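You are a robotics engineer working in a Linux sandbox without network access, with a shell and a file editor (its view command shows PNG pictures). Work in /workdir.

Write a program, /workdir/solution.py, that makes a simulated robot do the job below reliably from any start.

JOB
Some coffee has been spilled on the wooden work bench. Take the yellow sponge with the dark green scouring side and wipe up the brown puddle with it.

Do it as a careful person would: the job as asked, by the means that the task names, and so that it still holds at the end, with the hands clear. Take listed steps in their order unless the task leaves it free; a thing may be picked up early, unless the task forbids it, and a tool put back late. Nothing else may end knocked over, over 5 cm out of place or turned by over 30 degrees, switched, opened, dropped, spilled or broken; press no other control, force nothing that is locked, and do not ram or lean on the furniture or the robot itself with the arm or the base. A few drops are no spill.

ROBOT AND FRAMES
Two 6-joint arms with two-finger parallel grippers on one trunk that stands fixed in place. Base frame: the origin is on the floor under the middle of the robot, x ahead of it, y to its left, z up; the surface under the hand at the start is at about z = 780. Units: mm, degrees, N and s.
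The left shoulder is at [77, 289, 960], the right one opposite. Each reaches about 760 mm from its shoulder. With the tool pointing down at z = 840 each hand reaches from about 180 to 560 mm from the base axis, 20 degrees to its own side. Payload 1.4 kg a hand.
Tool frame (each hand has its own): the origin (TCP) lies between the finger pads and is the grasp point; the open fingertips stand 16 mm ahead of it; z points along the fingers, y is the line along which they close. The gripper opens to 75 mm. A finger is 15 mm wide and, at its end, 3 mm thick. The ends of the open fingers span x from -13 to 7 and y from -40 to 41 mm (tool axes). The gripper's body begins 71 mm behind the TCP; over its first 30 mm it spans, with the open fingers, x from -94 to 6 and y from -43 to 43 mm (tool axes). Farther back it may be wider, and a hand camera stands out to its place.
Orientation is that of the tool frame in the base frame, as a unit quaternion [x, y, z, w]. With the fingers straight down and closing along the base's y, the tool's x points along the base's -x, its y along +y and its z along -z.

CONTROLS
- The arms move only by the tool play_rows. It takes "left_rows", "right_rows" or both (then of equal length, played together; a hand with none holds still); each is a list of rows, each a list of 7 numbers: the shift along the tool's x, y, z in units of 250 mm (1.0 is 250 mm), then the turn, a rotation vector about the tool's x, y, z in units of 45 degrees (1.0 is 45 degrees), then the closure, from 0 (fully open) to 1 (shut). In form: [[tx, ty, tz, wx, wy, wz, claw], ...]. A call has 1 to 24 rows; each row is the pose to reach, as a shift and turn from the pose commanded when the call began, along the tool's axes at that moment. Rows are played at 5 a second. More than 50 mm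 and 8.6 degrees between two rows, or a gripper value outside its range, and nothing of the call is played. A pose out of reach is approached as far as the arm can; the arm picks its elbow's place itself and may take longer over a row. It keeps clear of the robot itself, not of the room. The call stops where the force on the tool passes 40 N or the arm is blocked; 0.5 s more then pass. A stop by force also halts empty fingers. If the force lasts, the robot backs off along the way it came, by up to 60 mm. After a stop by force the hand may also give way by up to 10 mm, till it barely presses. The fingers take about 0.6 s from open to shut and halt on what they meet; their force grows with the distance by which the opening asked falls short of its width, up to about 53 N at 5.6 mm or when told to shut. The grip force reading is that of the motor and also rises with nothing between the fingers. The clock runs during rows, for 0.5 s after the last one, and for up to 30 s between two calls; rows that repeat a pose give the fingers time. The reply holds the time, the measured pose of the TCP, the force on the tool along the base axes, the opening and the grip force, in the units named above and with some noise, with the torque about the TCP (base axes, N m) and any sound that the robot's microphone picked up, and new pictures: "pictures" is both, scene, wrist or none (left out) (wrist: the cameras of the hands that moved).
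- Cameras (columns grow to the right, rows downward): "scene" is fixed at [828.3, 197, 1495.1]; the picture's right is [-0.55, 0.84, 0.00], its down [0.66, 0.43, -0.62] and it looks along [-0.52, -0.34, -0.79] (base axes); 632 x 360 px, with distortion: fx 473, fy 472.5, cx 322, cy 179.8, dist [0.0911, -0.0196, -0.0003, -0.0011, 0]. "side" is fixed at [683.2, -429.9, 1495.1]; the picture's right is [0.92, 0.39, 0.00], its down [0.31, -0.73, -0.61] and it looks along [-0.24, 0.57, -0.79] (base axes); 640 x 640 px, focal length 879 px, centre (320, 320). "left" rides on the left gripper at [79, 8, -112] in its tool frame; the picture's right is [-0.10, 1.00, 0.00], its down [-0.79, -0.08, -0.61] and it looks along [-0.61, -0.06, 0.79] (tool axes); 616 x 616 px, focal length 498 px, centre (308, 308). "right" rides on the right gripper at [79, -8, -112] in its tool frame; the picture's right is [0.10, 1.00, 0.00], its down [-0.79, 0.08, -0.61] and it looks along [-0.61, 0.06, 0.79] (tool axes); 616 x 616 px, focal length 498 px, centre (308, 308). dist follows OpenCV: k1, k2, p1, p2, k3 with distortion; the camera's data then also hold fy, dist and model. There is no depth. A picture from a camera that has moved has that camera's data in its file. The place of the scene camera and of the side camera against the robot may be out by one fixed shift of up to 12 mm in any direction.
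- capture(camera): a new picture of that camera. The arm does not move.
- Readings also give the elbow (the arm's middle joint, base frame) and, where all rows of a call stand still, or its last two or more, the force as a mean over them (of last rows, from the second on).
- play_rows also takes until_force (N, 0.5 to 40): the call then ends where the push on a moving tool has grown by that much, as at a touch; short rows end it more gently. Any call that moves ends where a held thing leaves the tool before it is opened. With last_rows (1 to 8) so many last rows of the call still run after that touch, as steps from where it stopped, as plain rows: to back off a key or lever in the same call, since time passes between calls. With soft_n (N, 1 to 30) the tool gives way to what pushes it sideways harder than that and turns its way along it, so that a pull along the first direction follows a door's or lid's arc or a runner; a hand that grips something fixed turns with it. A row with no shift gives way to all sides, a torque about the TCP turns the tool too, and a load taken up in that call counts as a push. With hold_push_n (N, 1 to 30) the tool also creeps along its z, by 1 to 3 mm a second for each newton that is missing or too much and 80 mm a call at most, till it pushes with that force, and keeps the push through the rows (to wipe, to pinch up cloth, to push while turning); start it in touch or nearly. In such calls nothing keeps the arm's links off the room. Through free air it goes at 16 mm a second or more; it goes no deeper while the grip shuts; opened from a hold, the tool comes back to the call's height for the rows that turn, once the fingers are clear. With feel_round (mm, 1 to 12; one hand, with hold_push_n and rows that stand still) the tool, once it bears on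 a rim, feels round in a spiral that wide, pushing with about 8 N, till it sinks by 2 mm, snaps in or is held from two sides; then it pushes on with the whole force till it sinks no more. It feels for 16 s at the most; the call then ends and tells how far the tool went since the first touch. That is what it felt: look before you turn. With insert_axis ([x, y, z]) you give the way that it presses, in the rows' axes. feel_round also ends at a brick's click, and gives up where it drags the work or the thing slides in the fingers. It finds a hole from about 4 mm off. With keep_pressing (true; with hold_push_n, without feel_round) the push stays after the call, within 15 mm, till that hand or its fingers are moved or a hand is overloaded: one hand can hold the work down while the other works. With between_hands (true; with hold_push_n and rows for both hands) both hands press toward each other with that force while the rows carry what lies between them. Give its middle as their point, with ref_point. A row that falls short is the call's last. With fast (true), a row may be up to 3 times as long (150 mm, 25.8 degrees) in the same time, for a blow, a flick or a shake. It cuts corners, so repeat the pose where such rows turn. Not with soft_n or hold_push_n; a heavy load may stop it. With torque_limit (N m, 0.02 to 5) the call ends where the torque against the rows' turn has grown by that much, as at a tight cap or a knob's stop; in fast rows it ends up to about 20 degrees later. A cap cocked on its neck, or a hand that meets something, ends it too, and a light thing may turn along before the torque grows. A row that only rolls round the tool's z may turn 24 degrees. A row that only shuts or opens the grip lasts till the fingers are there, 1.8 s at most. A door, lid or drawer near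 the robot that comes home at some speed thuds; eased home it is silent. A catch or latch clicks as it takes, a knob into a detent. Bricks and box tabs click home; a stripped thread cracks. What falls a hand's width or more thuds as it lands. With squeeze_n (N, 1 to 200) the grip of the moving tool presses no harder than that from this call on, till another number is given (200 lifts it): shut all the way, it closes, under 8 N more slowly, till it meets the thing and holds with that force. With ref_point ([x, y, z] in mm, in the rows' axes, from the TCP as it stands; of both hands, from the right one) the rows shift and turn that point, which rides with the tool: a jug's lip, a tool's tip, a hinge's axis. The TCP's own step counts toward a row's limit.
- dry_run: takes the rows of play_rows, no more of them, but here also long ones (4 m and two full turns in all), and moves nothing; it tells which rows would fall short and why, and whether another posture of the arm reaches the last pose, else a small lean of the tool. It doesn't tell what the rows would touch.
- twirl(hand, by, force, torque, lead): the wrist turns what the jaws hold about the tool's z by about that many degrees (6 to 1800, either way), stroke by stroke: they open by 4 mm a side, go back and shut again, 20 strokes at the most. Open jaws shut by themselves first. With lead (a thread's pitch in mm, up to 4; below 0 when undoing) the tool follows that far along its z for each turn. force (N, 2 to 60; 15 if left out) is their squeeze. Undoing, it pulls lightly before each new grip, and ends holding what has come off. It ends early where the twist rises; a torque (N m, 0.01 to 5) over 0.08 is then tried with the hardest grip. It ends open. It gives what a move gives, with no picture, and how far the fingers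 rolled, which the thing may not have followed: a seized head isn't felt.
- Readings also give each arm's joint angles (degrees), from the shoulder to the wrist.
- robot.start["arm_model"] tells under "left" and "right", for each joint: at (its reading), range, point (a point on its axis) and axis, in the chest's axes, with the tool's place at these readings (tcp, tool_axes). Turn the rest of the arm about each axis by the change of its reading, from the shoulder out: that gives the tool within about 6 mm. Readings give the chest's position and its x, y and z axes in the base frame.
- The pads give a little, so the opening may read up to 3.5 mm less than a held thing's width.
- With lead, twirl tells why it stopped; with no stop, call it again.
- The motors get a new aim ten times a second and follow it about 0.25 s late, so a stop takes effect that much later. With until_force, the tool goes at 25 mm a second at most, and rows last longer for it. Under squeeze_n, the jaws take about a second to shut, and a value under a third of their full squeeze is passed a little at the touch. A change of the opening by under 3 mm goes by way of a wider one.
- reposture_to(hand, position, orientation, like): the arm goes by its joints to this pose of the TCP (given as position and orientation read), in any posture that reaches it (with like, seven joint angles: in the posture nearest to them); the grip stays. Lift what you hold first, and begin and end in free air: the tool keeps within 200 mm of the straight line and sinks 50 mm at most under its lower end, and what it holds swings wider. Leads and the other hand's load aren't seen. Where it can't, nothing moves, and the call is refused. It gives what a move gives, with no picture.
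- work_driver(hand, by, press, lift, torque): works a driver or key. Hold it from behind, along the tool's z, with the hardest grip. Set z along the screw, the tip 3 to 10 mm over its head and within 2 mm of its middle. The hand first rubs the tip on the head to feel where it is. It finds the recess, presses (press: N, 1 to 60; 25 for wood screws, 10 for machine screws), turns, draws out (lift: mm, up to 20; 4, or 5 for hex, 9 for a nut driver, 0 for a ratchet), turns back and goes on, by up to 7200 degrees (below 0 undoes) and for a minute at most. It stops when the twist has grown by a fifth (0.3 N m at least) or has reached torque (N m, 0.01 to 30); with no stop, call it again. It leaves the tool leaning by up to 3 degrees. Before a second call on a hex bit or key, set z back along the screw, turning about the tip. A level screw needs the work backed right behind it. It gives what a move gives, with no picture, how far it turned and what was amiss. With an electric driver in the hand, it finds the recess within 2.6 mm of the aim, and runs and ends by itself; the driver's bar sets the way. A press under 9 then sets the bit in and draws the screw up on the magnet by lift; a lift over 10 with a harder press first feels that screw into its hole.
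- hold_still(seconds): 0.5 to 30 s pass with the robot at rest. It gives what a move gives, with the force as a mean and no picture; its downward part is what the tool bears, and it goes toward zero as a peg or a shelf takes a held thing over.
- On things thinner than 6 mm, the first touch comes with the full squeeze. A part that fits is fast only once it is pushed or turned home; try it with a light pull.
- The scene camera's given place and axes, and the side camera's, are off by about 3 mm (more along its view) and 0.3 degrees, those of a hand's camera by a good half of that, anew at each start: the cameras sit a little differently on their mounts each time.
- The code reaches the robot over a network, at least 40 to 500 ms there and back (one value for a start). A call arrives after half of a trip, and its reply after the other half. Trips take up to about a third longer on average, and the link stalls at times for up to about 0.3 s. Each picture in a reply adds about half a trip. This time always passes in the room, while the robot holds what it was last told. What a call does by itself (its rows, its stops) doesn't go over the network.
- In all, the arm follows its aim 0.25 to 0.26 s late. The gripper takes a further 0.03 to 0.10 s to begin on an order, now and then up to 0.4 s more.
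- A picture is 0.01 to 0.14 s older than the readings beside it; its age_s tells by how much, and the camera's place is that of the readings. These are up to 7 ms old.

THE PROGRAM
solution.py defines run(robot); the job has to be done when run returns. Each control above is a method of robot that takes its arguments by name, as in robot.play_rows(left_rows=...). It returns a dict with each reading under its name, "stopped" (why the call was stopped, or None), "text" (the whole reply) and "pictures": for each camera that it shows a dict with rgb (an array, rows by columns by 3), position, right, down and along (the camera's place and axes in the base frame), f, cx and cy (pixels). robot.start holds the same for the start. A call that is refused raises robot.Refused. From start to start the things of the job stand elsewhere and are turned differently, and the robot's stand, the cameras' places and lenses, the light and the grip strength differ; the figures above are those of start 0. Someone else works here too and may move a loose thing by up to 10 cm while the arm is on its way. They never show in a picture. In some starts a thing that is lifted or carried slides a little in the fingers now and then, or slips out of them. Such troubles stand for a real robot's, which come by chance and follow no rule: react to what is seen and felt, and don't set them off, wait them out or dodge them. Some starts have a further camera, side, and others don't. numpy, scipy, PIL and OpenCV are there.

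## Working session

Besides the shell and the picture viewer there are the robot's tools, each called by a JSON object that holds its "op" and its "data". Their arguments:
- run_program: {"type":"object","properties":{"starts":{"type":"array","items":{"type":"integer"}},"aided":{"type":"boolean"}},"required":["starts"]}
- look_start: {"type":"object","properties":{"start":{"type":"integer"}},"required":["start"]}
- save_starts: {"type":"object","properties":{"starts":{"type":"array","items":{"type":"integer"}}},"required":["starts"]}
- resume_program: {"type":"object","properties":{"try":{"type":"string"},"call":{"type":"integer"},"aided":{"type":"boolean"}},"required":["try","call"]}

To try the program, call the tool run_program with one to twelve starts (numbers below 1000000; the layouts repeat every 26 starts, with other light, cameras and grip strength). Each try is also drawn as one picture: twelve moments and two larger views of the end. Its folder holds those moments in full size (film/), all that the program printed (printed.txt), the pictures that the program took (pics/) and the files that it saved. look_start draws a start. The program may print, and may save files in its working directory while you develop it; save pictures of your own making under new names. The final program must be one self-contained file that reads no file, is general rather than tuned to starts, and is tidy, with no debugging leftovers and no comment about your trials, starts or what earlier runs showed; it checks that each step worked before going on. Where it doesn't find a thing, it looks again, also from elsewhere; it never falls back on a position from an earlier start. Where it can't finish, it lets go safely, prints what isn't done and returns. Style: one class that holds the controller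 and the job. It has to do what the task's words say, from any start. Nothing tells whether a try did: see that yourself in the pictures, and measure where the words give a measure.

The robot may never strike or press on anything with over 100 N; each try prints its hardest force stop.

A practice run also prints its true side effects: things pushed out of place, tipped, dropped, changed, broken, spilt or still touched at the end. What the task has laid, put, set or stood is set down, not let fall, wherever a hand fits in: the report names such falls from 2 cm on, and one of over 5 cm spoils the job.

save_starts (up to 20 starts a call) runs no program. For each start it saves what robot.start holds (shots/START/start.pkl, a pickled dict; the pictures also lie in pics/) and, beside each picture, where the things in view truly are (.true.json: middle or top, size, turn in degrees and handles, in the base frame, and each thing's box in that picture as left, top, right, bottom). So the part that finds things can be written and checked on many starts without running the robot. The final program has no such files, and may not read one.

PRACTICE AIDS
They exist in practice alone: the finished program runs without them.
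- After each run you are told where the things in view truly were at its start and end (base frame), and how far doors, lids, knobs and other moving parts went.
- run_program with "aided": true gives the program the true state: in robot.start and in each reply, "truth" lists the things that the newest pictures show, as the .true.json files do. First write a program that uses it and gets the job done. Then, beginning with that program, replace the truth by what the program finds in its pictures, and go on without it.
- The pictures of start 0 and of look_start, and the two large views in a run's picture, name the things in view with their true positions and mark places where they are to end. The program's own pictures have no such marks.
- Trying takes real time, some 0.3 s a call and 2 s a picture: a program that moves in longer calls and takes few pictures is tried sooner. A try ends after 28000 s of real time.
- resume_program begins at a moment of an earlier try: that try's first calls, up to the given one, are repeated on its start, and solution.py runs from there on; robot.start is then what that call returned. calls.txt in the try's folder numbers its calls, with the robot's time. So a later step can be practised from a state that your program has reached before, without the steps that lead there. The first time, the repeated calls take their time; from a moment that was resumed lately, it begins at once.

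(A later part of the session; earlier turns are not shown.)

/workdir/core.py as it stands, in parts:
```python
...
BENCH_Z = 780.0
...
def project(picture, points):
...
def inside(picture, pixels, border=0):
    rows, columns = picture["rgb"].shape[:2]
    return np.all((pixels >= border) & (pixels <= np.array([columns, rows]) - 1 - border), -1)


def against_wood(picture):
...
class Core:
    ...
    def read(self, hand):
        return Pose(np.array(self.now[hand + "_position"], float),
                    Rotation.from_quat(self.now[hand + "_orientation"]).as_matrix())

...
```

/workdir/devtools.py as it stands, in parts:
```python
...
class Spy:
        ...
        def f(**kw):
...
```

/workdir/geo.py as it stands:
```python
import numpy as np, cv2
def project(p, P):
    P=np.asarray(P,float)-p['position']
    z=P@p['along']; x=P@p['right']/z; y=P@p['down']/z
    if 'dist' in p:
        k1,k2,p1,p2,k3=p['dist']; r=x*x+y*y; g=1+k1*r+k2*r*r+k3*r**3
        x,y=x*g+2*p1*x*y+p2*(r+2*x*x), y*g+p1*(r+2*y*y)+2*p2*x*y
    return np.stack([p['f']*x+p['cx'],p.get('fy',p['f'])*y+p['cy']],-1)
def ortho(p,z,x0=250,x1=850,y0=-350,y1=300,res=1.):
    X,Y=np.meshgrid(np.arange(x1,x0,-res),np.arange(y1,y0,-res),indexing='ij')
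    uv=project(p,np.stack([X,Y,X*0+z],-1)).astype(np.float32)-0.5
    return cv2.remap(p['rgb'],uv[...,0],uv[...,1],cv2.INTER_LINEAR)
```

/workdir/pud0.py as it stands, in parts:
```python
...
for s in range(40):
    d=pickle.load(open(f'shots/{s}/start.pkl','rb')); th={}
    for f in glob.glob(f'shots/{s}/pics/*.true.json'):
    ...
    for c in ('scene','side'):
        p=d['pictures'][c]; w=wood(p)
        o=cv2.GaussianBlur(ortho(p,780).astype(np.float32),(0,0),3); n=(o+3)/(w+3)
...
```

```bash
cd /workdir && cat pud0.py | head -60; nproc; cat > m3.py <<'E'
import pickle,cv2,numpy as np,sys
from geo import *
cam=sys.argv[1]; ims=[]
for s in map(int,sys.argv[3:]):
    d=pickle.load(open(f'shots/{s}/start.pkl','rb'))
    im=ortho(d['pictures'][cam],780,250,850,-350,250,1.5)[:,:,::-1].copy()
    cv2.putText(im,str(s),(5,20),0,0.7,(0,255,255),2); ims.append(im)
while len(ims)%5: ims.append(ims[0]*0)
cv2.imwrite(sys.argv[2],np.vstack([np.hstack(ims[i:i+5]) for i in range(0,len(ims),5)]))
E
python m3.py scene pics/o_a.png $(seq 0 14); python m3.py scene pics/o_b.png $(seq 15 29); python -c "
import pickle
d=pickle.load(open('shots/0/start.pkl','rb')); print(d.keys(), d['pictures'].keys()); print(d['arm_model']['right'])"
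```

```text
import pickle,json,glob
from vis0 import *
from geo import *
np.set_printoptions(precision=2,suppress=True,linewidth=200)
rows={k:[] for k in ('puddle','block','cover','plate','shadow')}
for s in range(40):
    d=pickle.load(open(f'shots/{s}/start.pkl','rb')); th={}
    for f in glob.glob(f'shots/{s}/pics/*.true.json'):
        for t in json.load(open(f))['things']: th.setdefault(t['name'],t)
    for c in ('scene','side'):
        p=d['pictures'][c]; w=wood(p)
        o=cv2.GaussianBlur(ortho(p,780).astype(np.float32),(0,0),3); n=(o+3)/(w+3)
        F=np.dstack([np.log(n[...,0]),np.log(n[...,0]/n[...,1]),np.log(n[...,1]/n[...,2])])
        at=lambda x,y:F[int(850-x),int(np.clip(300-y,0,649))]
        b=th['sanding block']['centre']
        sub=F[int(850-b[0]+60):int(850-b[0]+160),int(300-b[1]-160):int(300-b[1]-60)]
        sc=cv2.blur(sub[...,1],(41,41)); i,j=np.unravel_index(sc.argmax(),sc.shape)
        rows['puddle'].append(np.median(sub[max(0,i-18):i+18,max(0,j-18):j+18].reshape(-1,3),0))
        for k,nm in (('block','sanding block'),('cover','printed cover'),('plate','build plate')):
            if nm not in th: continue
            P=np.array(th[nm]['centre']); P[2]=th[nm]['foot_top_z'][1]
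            if k=='plate':P+=[-50,-80,0]
            u,v=project(p,P).astype(int)
            if 5<u<p['rgb'].shape[1]-5 and 5<v<p['rgb'].shape[0]-5:
                m=(p['rgb'][v-4:v+5,u-4:u+5].mean((0,1))+3)/(w+3); rows[k].append(np.log([m[0],m[0]/m[1],m[1]/m[2]]))
        sub=F[int(850-b[0]+70):int(850-b[0]+140),int(300-b[1]):int(300-b[1]+80)].reshape(-1,3); sub=sub[sub[:,0]>-2.5]
        if len(sub): rows['shadow'].append(sub[np.argsort(sub[:,0])[len(sub)//20]])
for k,v in rows.items(): print(k,'\n',np.percentile(v,[0,5,50,95,100],axis=0).T)
2
dict_keys(['stopped', 'text', 'time', 'left_position', 'left_orientation', 'left_force', 'left_torque', 'left_finger_gap', 'left_grip_force', 'left_joint angles', 'left_elbow', 'right_position', 'right_orientation', 'right_force', 'right_torque', 'right_finger_gap', 'right_grip_force', 'right_joint angles', 'right_elbow', 'chest position', 'chest axes', 'pictures', 'arm_model']) dict_keys(['scene', 'right', 'left', 'side'])
{'at': [16.7, 14.17, 0.0, 91.39, 75.11, 89.53, 16.61], 'range': [[-148.0, 173.0], [-88.0, 118.0], [0.0, 0.0], [2.0, 175.0], [-88.0, 88.0], [2.0, 178.0], [-118.0, 118.0]], 'point': [[60.0, -300.0, -40.9], [79.1, -294.2, 0.0], [79.1, -294.2, 0.0], [141.1, -275.6, 256.0], [382.5, -203.2, 248.0], [419.5, -192.1, 173.6], [381.2, -203.3, 138.7]], 'axis': [[0.0, 0.0, 1.0], [-0.2874, 0.9578, 0.0], [0.0, 0.0, 0.0], [-0.2874, 0.9578, 0.0], [-0.2874, 0.9578, 0.0], [-0.9577, -0.2874, 0.0118], [-0.0137, 0.0045, -0.9999]], 'slides': [False, False, False, False, False, False, False], 'tcp': [335.4, -202.8, 8.4], 'tool_axes': [[-0.9999, -0.0016, 0.0137], [-0.0015, 1.0, 0.0045], [-0.0137, 0.0045, -0.9999]]}
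```

View /workdir/pics/o_a.png

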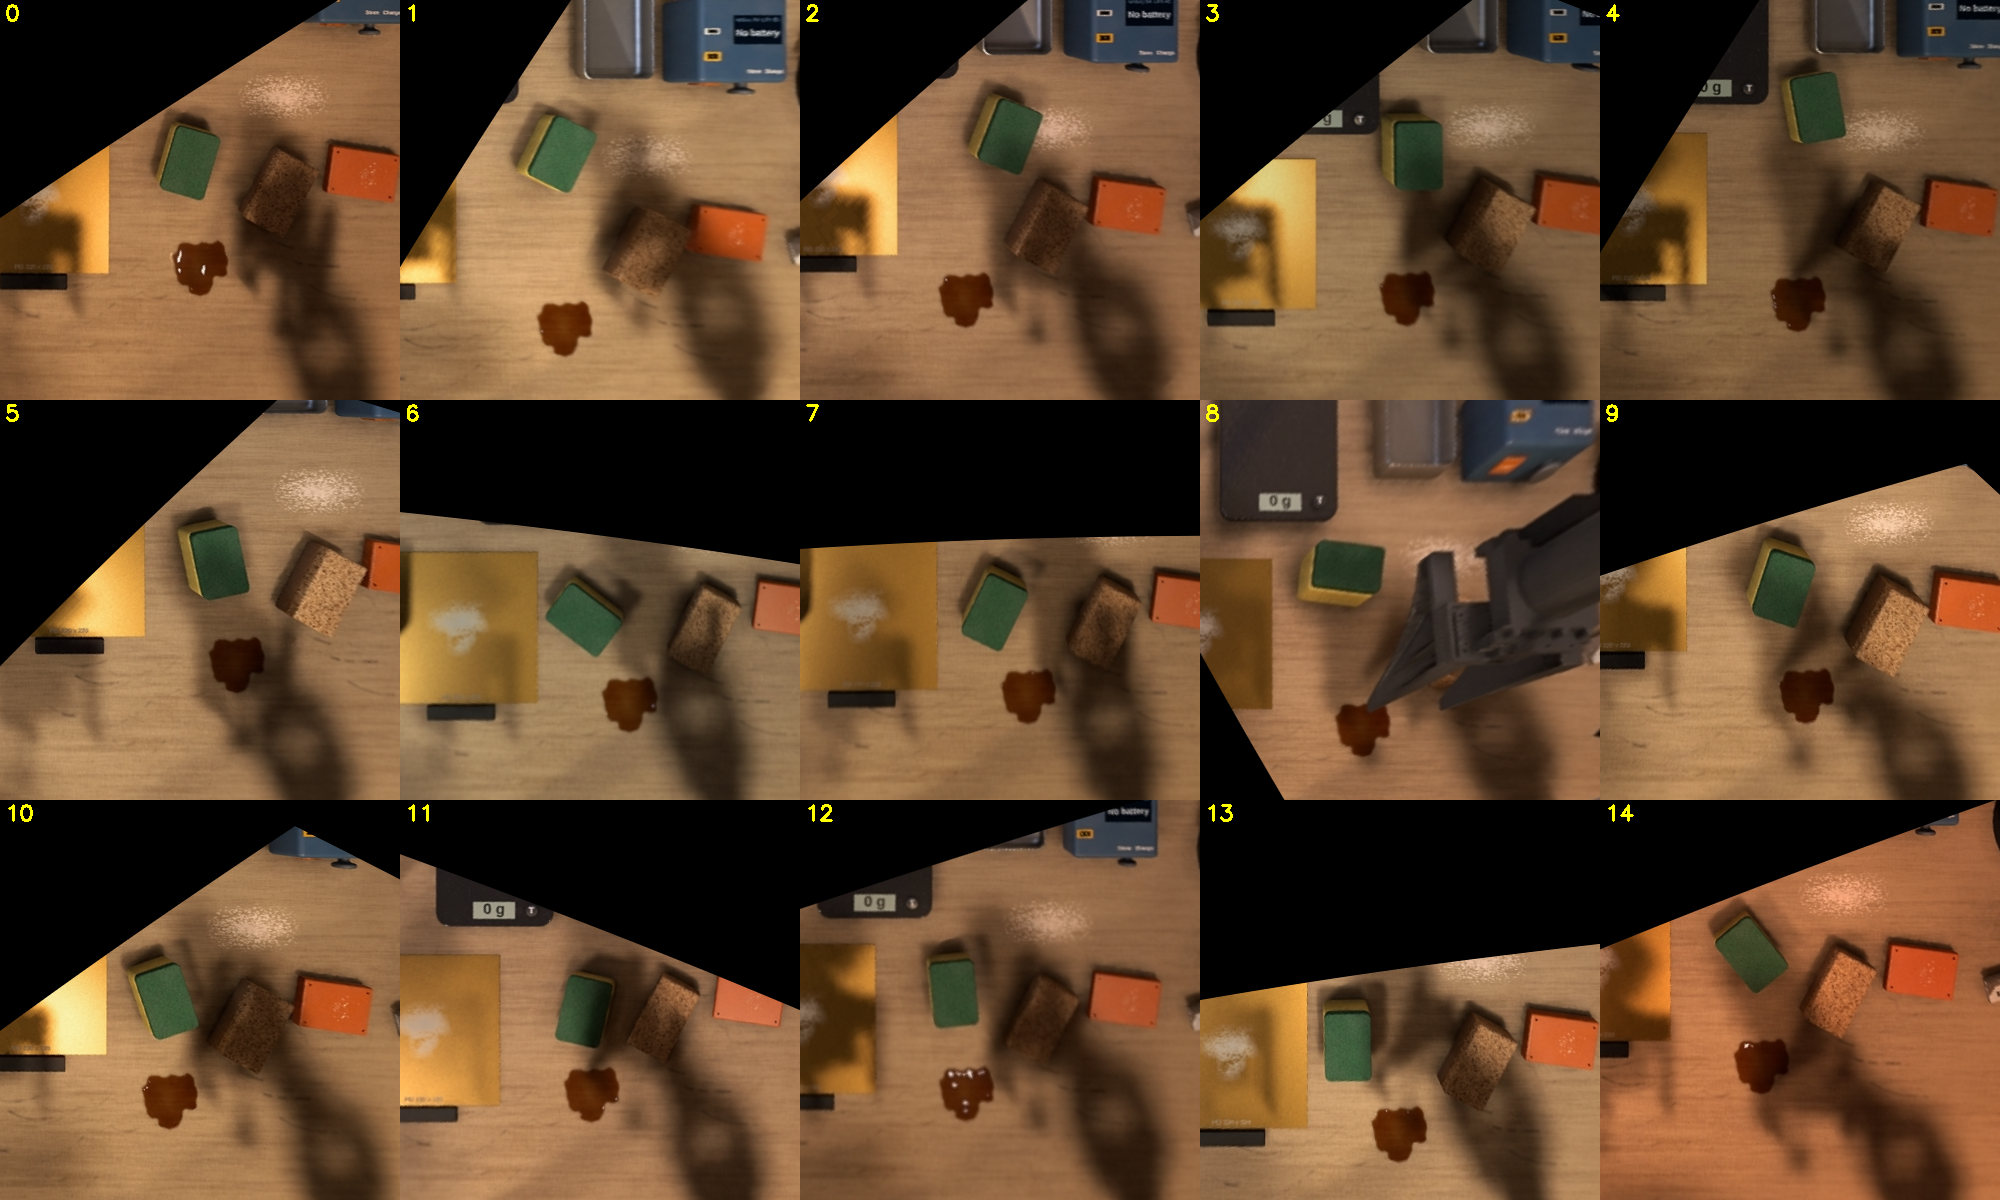

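View /workdir/pics/o_b.png

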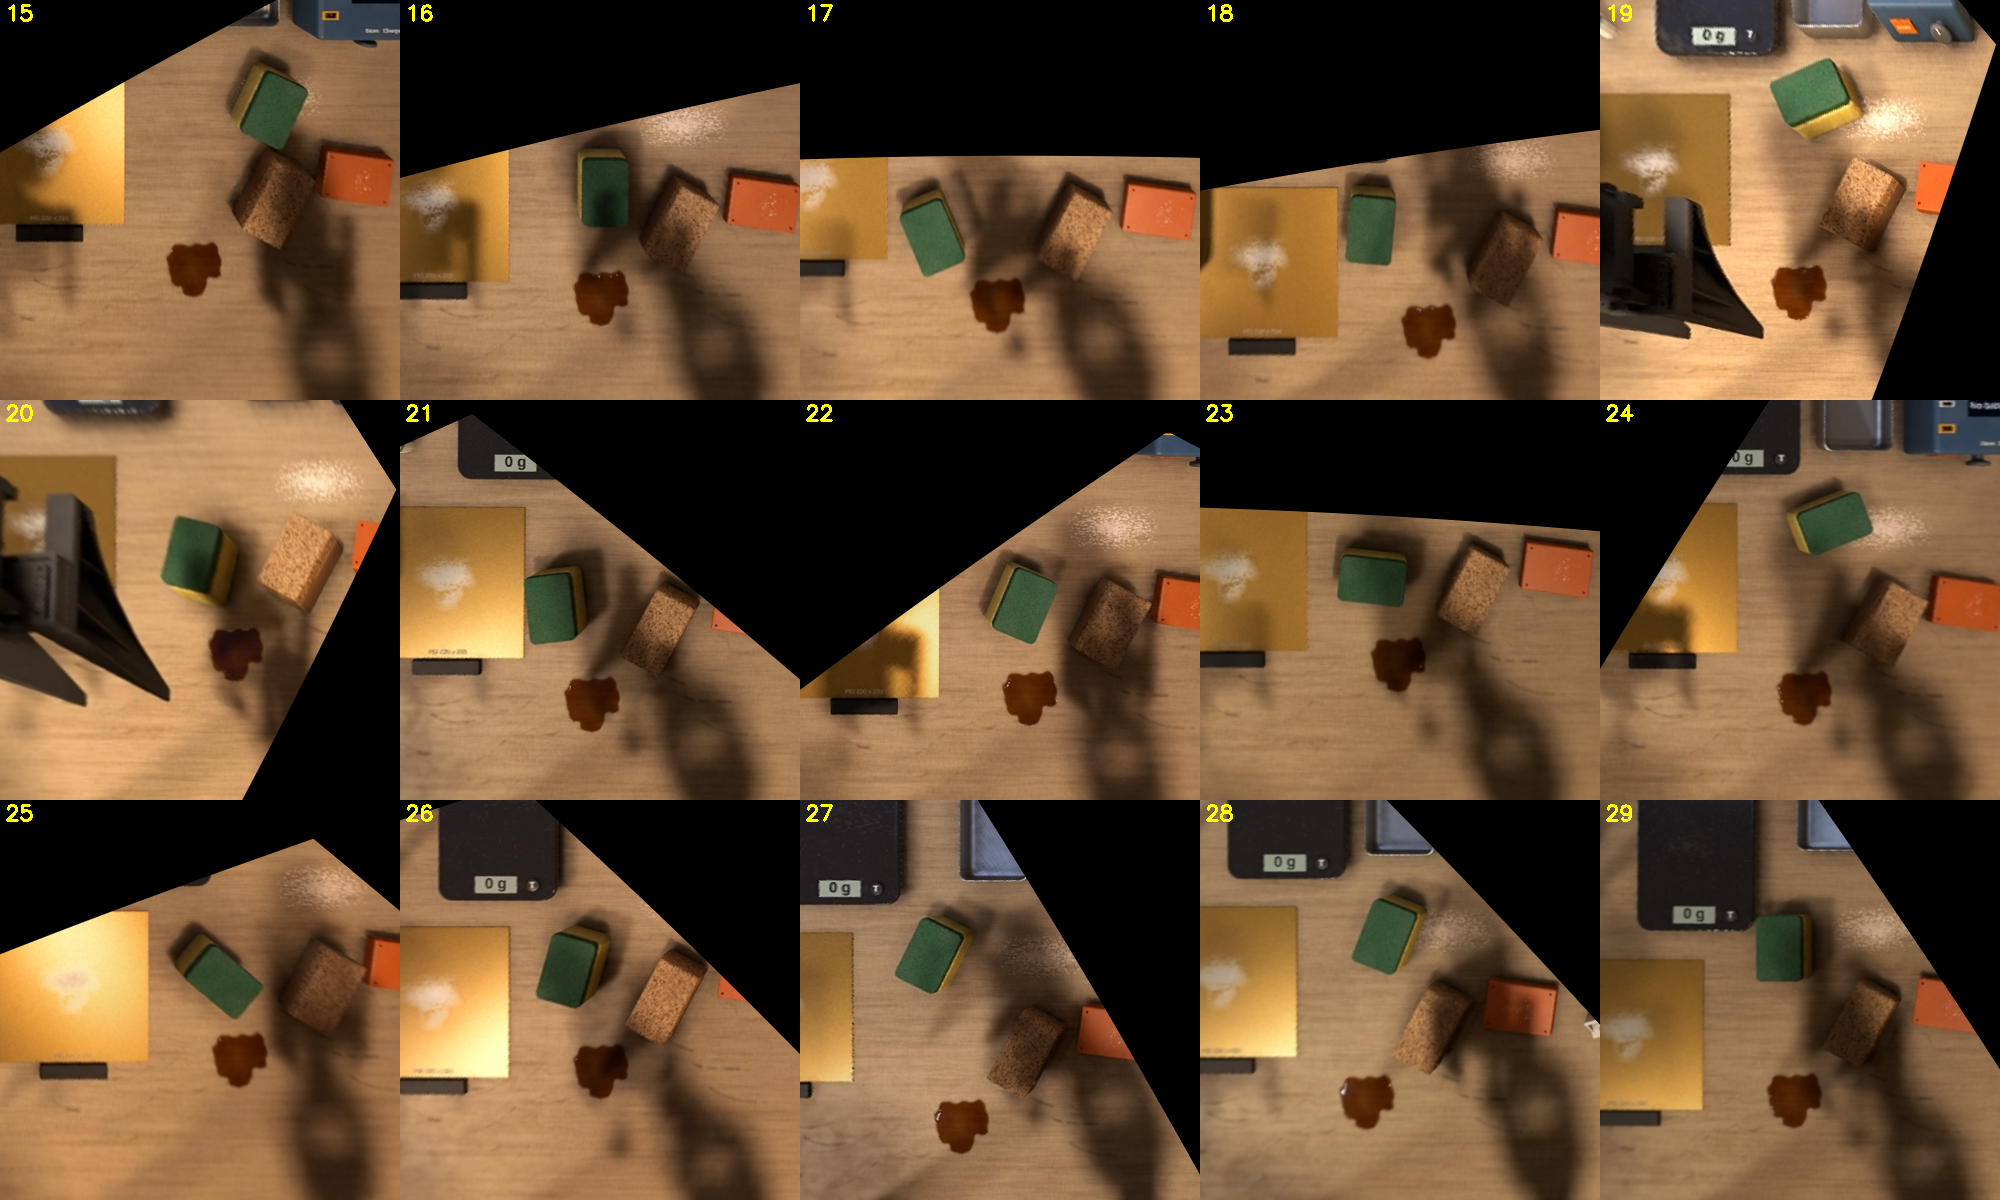

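```bash
cd /workdir && cat > v1.py <<'E'
from core import *
import pickle,sys,json,glob
CELL=2.0
GRID=np.stack(np.meshgrid(np.arange(200,850,CELL),np.arange(-450,450,CELL),[BENCH_Z],indexing='ij'),-1)[:,:,0]
def from_above(picture,image):
    px=project(picture,GRID).astype(np.float32)
    return cv2.remap(image,px[...,0],px[...,1],cv2.INTER_LINEAR,borderMode=cv2.BORDER_REPLICATE),inside(picture,px,2)
def feats(p):
    c=np.log(against_wood(p)+0.03)
    o,seen=from_above(p,c)
    s=cv2.GaussianBlur(o,(0,0),1.2)
    return s[...,0],s[...,0]-s[...,1],s[...,1]-s[...,2],o,seen
def rough(p):
    g=np.log(against_wood(p)[...,:2].mean(2)+0.15)
    o,seen=from_above(p,cv2.GaussianBlur(g,(0,0),0.6))
    d=cv2.GaussianBlur(o,(0,0),0.5)-cv2.GaussianBlur(o,(0,0),1.5)
    e=cv2.GaussianBlur(np.abs(d),(0,0),2.5)
    return e,seen
def show(a): return a[::-1,::-1][:300,100:400]
if __name__=='__main__':
    ims=[]
    for s in map(int,sys.argv[3:]):
        d=pickle.load(open(f'shots/{s}/start.pkl','rb')); p=d['pictures'][sys.argv[1]]
        e,seen=rough(p); base=np.percentile(e[seen],35); print(s,p['position'],round(base,4))
        im=cv2.applyColorMap(np.clip(np.log2(e/base+1e-3)*64,0,255).astype(np.uint8),cv2.COLORMAP_JET); im[~seen]=0
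        im=show(im).copy(); cv2.putText(im,str(s),(5,20),0,0.7,(255,255,255),2); ims.append(im)
    while len(ims)%6: ims.append(ims[0]*0)
    cv2.imwrite(sys.argv[2],np.vstack([np.hstack(ims[i:i+6]) for i in range(0,len(ims),6)]))
E
python v1.py scene pics/r_a.png $(seq 0 29)
```

```text
0 [ 828.3  197.  1495.1] 0.0061
1 [ 727.2  500.8 1397.1] 0.0053
2 [ 905.2  369.  1412.7] 0.0051
3 [ 924.7  372.4 1330. ] 0.0048
4 [ 765.8  389.7 1524.6] 0.006
5 [ 864.6  375.2 1340. ] 0.0059
6 [ 837.2  -98.9 1474.5] 0.0046
7 [ 911.5  -15.7 1402.4] 0.0043
8 [ 125.9  593.6 1352.9] 0.0061
9 [1005.2  198.  1299.8] 0.0052
10 [ 847.1  347.7 1372.2] 0.0057
11 [ 757.3 -182.7 1516.9] 0.0054
12 [1018.4  193.1 1775.8] 0.0041
13 [ 914.5   97.8 1331.3] 0.0054
14 [ 915.   155.7 1476.1] 0.0053
15 [1072.1  236.3 1363.6] 0.0048
16 [ 949.6  128.5 1383.7] 0.005
17 [ 905.9   17.6 1384.4] 0.0041
18 [ 8.9940e+02 -1.2000e+00  1.3877e+03] 0.0044
19 [ 204.7 -633.7 1365.2] 0.0065
20 [ 127.8 -577.9 1295.7] 0.0049
21 [ 825.3 -373.2 1376.3] 0.0056
22 [ 814.5  229.6 1399.5] 0.0062
23 [ 897.7   -4.8 1455.7] 0.0047
24 [ 766.2  421.2 1484.1] 0.005
25 [1025.1  375.9 1414.9] 0.0038
26 [ 876.  -449.7 1301.5] 0.0049
27 [ 773.  -438.9 1412.8] 0.0065
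28 [ 855.7 -462.7 1410.1] 0.0046
29 [ 700.4 -444.8 1495.6] 0.0055
```

View /workdir/pics/r_a.png

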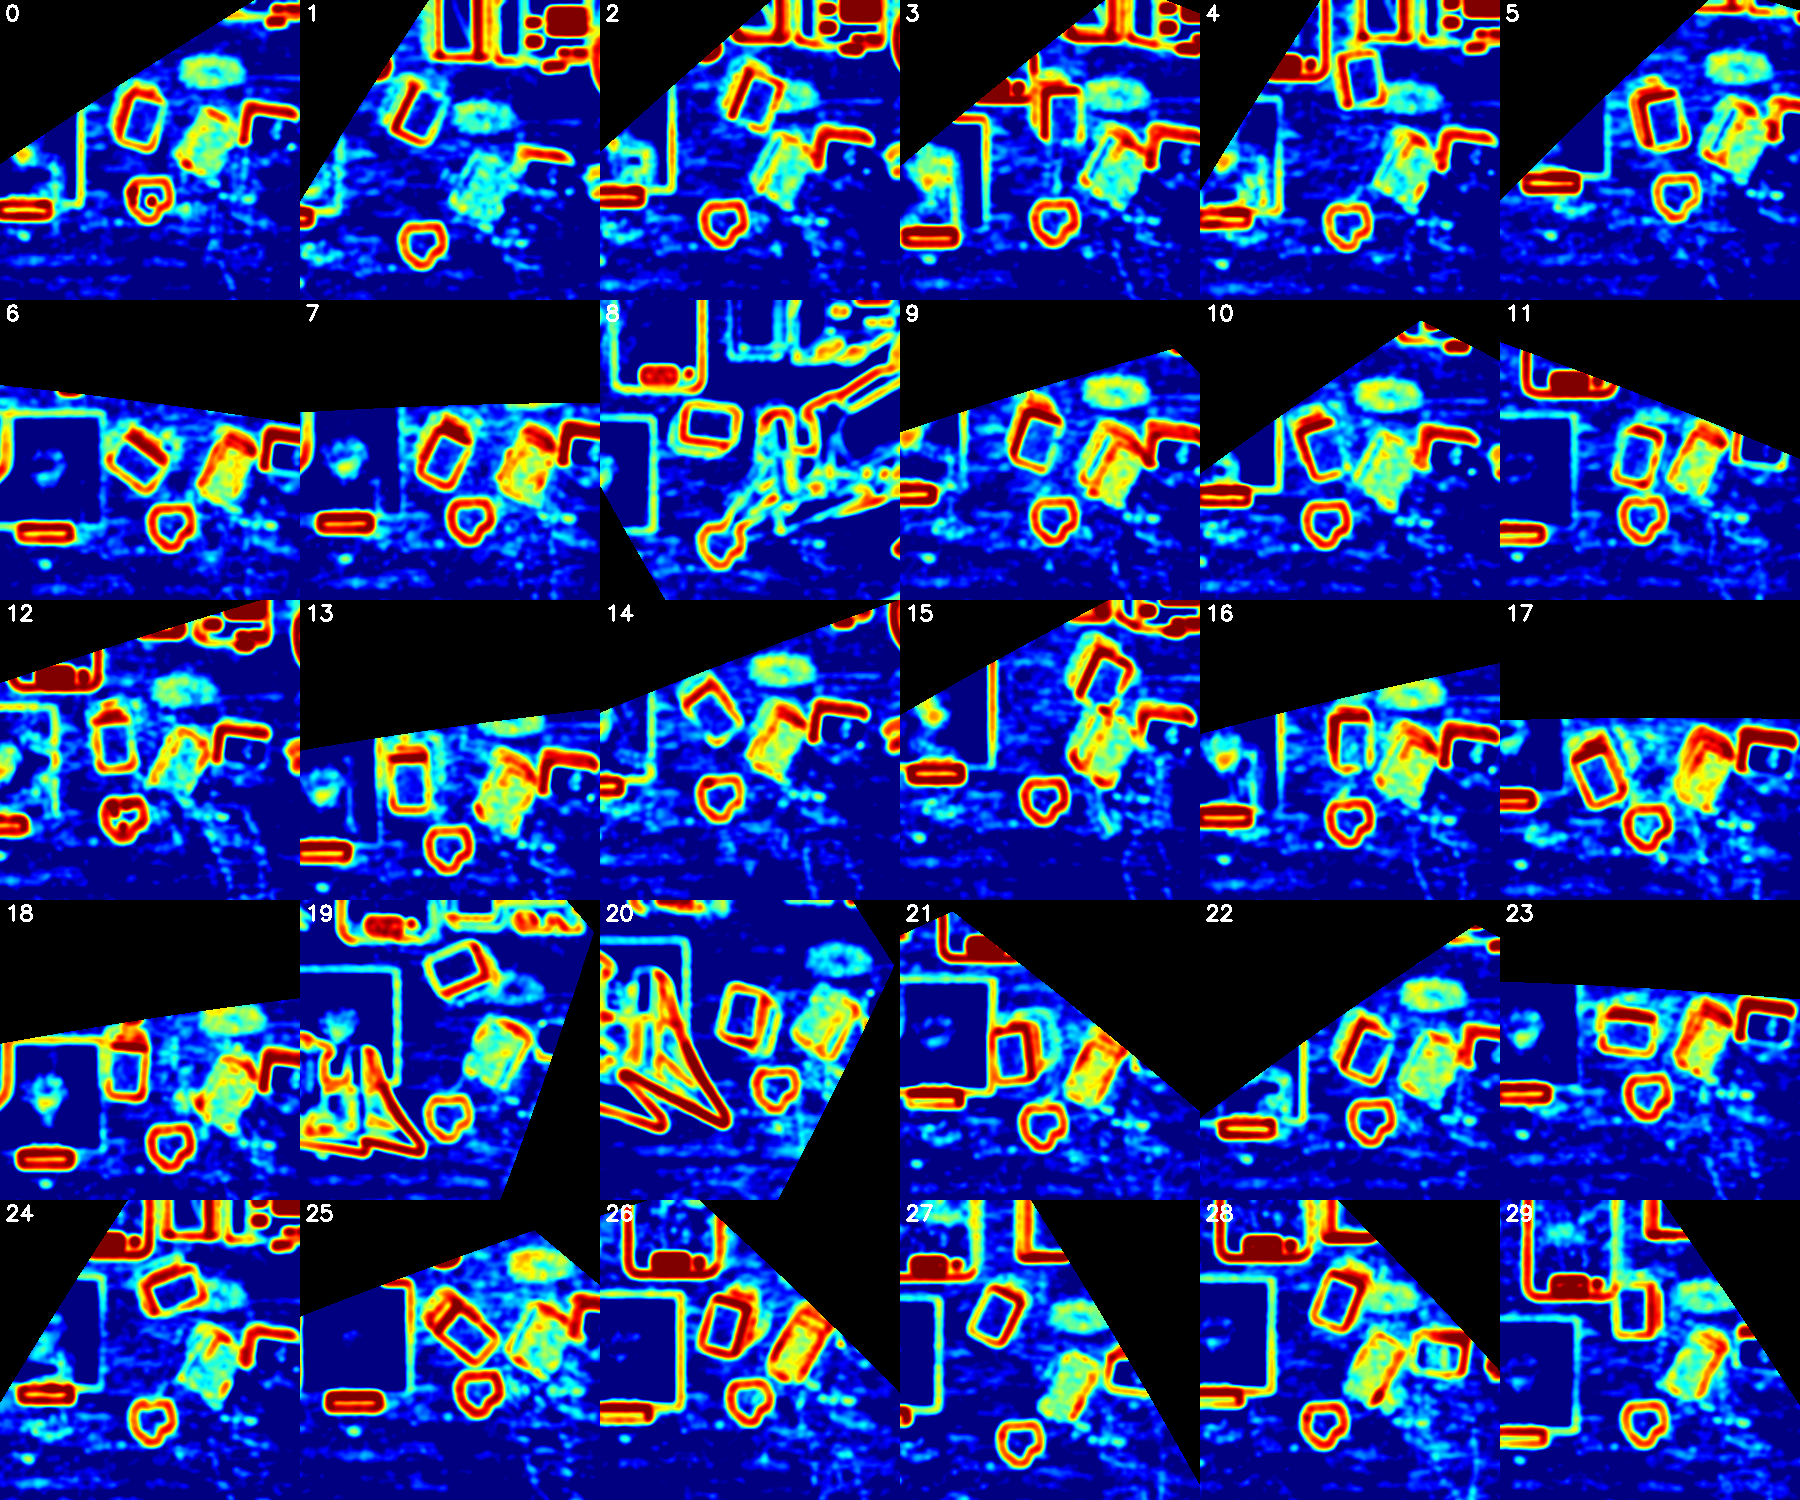

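```bash
cd /workdir && cat > v2.py <<'E'
from v1 import *
def tint(p):
    c=np.log(cv2.GaussianBlur(against_wood(p),(0,0),0.8)+0.03)
    o,seen=from_above(p,c); r,g,b=cv2.split(cv2.GaussianBlur(o,(0,0),0.8))
    return r,g,b,seen
def pics(run):
    L=pickle.load(open(f'runs/{run}/log.pkl','rb'))
    for i,(n,kw,r) in enumerate(L):
        for c,p in r['pictures'].items():
            if p['rgb'].ndim<3: p['rgb']=cv2.imdecode(p['rgb'],1)
            yield i,c,p
if __name__=='__main__':
    ims=[]
    P=[(str(s),pickle.load(open(f'shots/{s}/start.pkl','rb'))['pictures']['scene']) for s in (0,4,6,12,14,20,22,26,28,33,35,37)]
    for run in ('005_start16','005_start18'):
        P+=[(f'{run[-2:]} {i}',p) for i,c,p in pics(run) if c=='scene' and i>15][2::2]
    for n,p in P:
        r,g,b,seen=tint(p)
        t=r-g+0.2*np.minimum(r,0)
        im=cv2.applyColorMap(np.clip(t*500,0,255).astype(np.uint8),cv2.COLORMAP_JET); im[~seen]=0
        im=np.hstack([show(from_above(p,p['rgb'])[0][...,::-1])[90:,30:],show(im)[90:,30:]]).copy(); cv2.putText(im,n,(5,20),0,0.7,(255,255,255),2); ims.append(im)
    while len(ims)%3: ims.append(ims[0]*0)
    cv2.imwrite('pics/c_a.png',np.vstack([np.hstack(ims[i:i+3]) for i in range(0,len(ims),3)]))
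E
python v2.py
```

```text
Traceback (most recent call last):
  File "/workdir/v2.py", line 16, in <module>
    P+=[(f'{run[-2:]} {i}',p) for i,c,p in pics(run) if c=='scene' and i>15][2::2]
                                           ~~~~^^^^^
  File "/workdir/v2.py", line 9, in pics
    for c,p in r['pictures'].items():
               ~^^^^^^^^^^^^
KeyError: 'pictures'
```

```bash
cd /workdir && ls runs; ls runs/005_start16 runs/005_start16/pics | head -90 | tr '\n' ' '; cat runs/005_start16/pics/037_right.json
```

```text
003_start16
004_start12
004_start13
004_start16
004_start18
005_start16
005_start18
006_start19
006_start24
007_start19
007_start24
runs/005_start16: calls.txt dbg.txt film film.png log.pkl pics printed.txt solution.py  runs/005_start16/pics: 000_left.json 000_left.png 000_right.json 000_right.png 000_scene.json 000_scene.png 000_side.json 000_side.png 002_right.json 002_right.png 002_scene.json 002_scene.png 003_right.json 003_right.png 004_right.json 004_right.png 005_right.json 005_right.png 006_right.json 006_right.png 008_right.json 008_right.png 013_right.json 013_right.png 013_scene.json 013_scene.png 014_right.json 014_right.png 014_scene.json 014_scene.png 015_right.json 015_right.png 015_scene.json 015_scene.png 016_right.json 016_right.png 016_scene.json 016_scene.png 017_right.json 017_right.png 017_scene.json 017_scene.png 018_side.json 018_side.png 019_right.json 019_right.png 019_scene.json 019_scene.png 020_side.json 020_side.png 021_right.json 021_right.png 021_scene.json 021_scene.png 022_side.json 022_side.png 023_right.json 023_right.png 023_scene.json 023_scene.png 024_side.json 024_side.png 025_right.json 025_right.png 025_scene.json 025_scene.png 026_side.json 026_side.png 027_right.json 027_right.png 027_scene.json 027_scene.png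 028_side.json 028_side.png 029_right.json 029_right.png 029_scene.json 029_scene.png 030_side.json {"position": [335.8, -57.4, 998.3], "right": [-0.1308, 0.9911, -0.0231], "down": [0.8128, 0.1206, 0.57], "along": [0.5677, 0.0558, -0.8213], "f": 498.2, "cx": 308.0, "cy": 308.0, "age_s": 0.076}
```

```bash
cd /workdir && cat > lp.py <<'E'
import json,cv2,numpy as np,pickle
def lp(f):
    d={k:(np.array(v) if isinstance(v,list) else v) for k,v in json.load(open(f[:-4]+'.json')).items()}
    d['rgb']=cv2.imread(f)[...,::-1].copy(); return d
def st(s): return pickle.load(open(f'shots/{s}/start.pkl','rb'))
E
python - <<'E'
s=open('v2.py').read()
s=s.replace("""    for run in ('005_start16','005_start18'):
        P+=[(f'{run[-2:]} {i}',p) for i,c,p in pics(run) if c=='scene' and i>15][2::2]
""","""    from lp import lp
    for run in ('005_start16','005_start18'):
        F=sorted(glob.glob(f'runs/{run}/pics/*_scene.png')); G=sorted(glob.glob(f'runs/{run}/pics/*.png'))
        P+=[(f[14:-4],lp(f)) for f in [F[-8],F[-6],F[-2]]+G[-3:]]
""")
open('v2.py','w').write(s)
E
python v2.py
```

```text
(no output)
```

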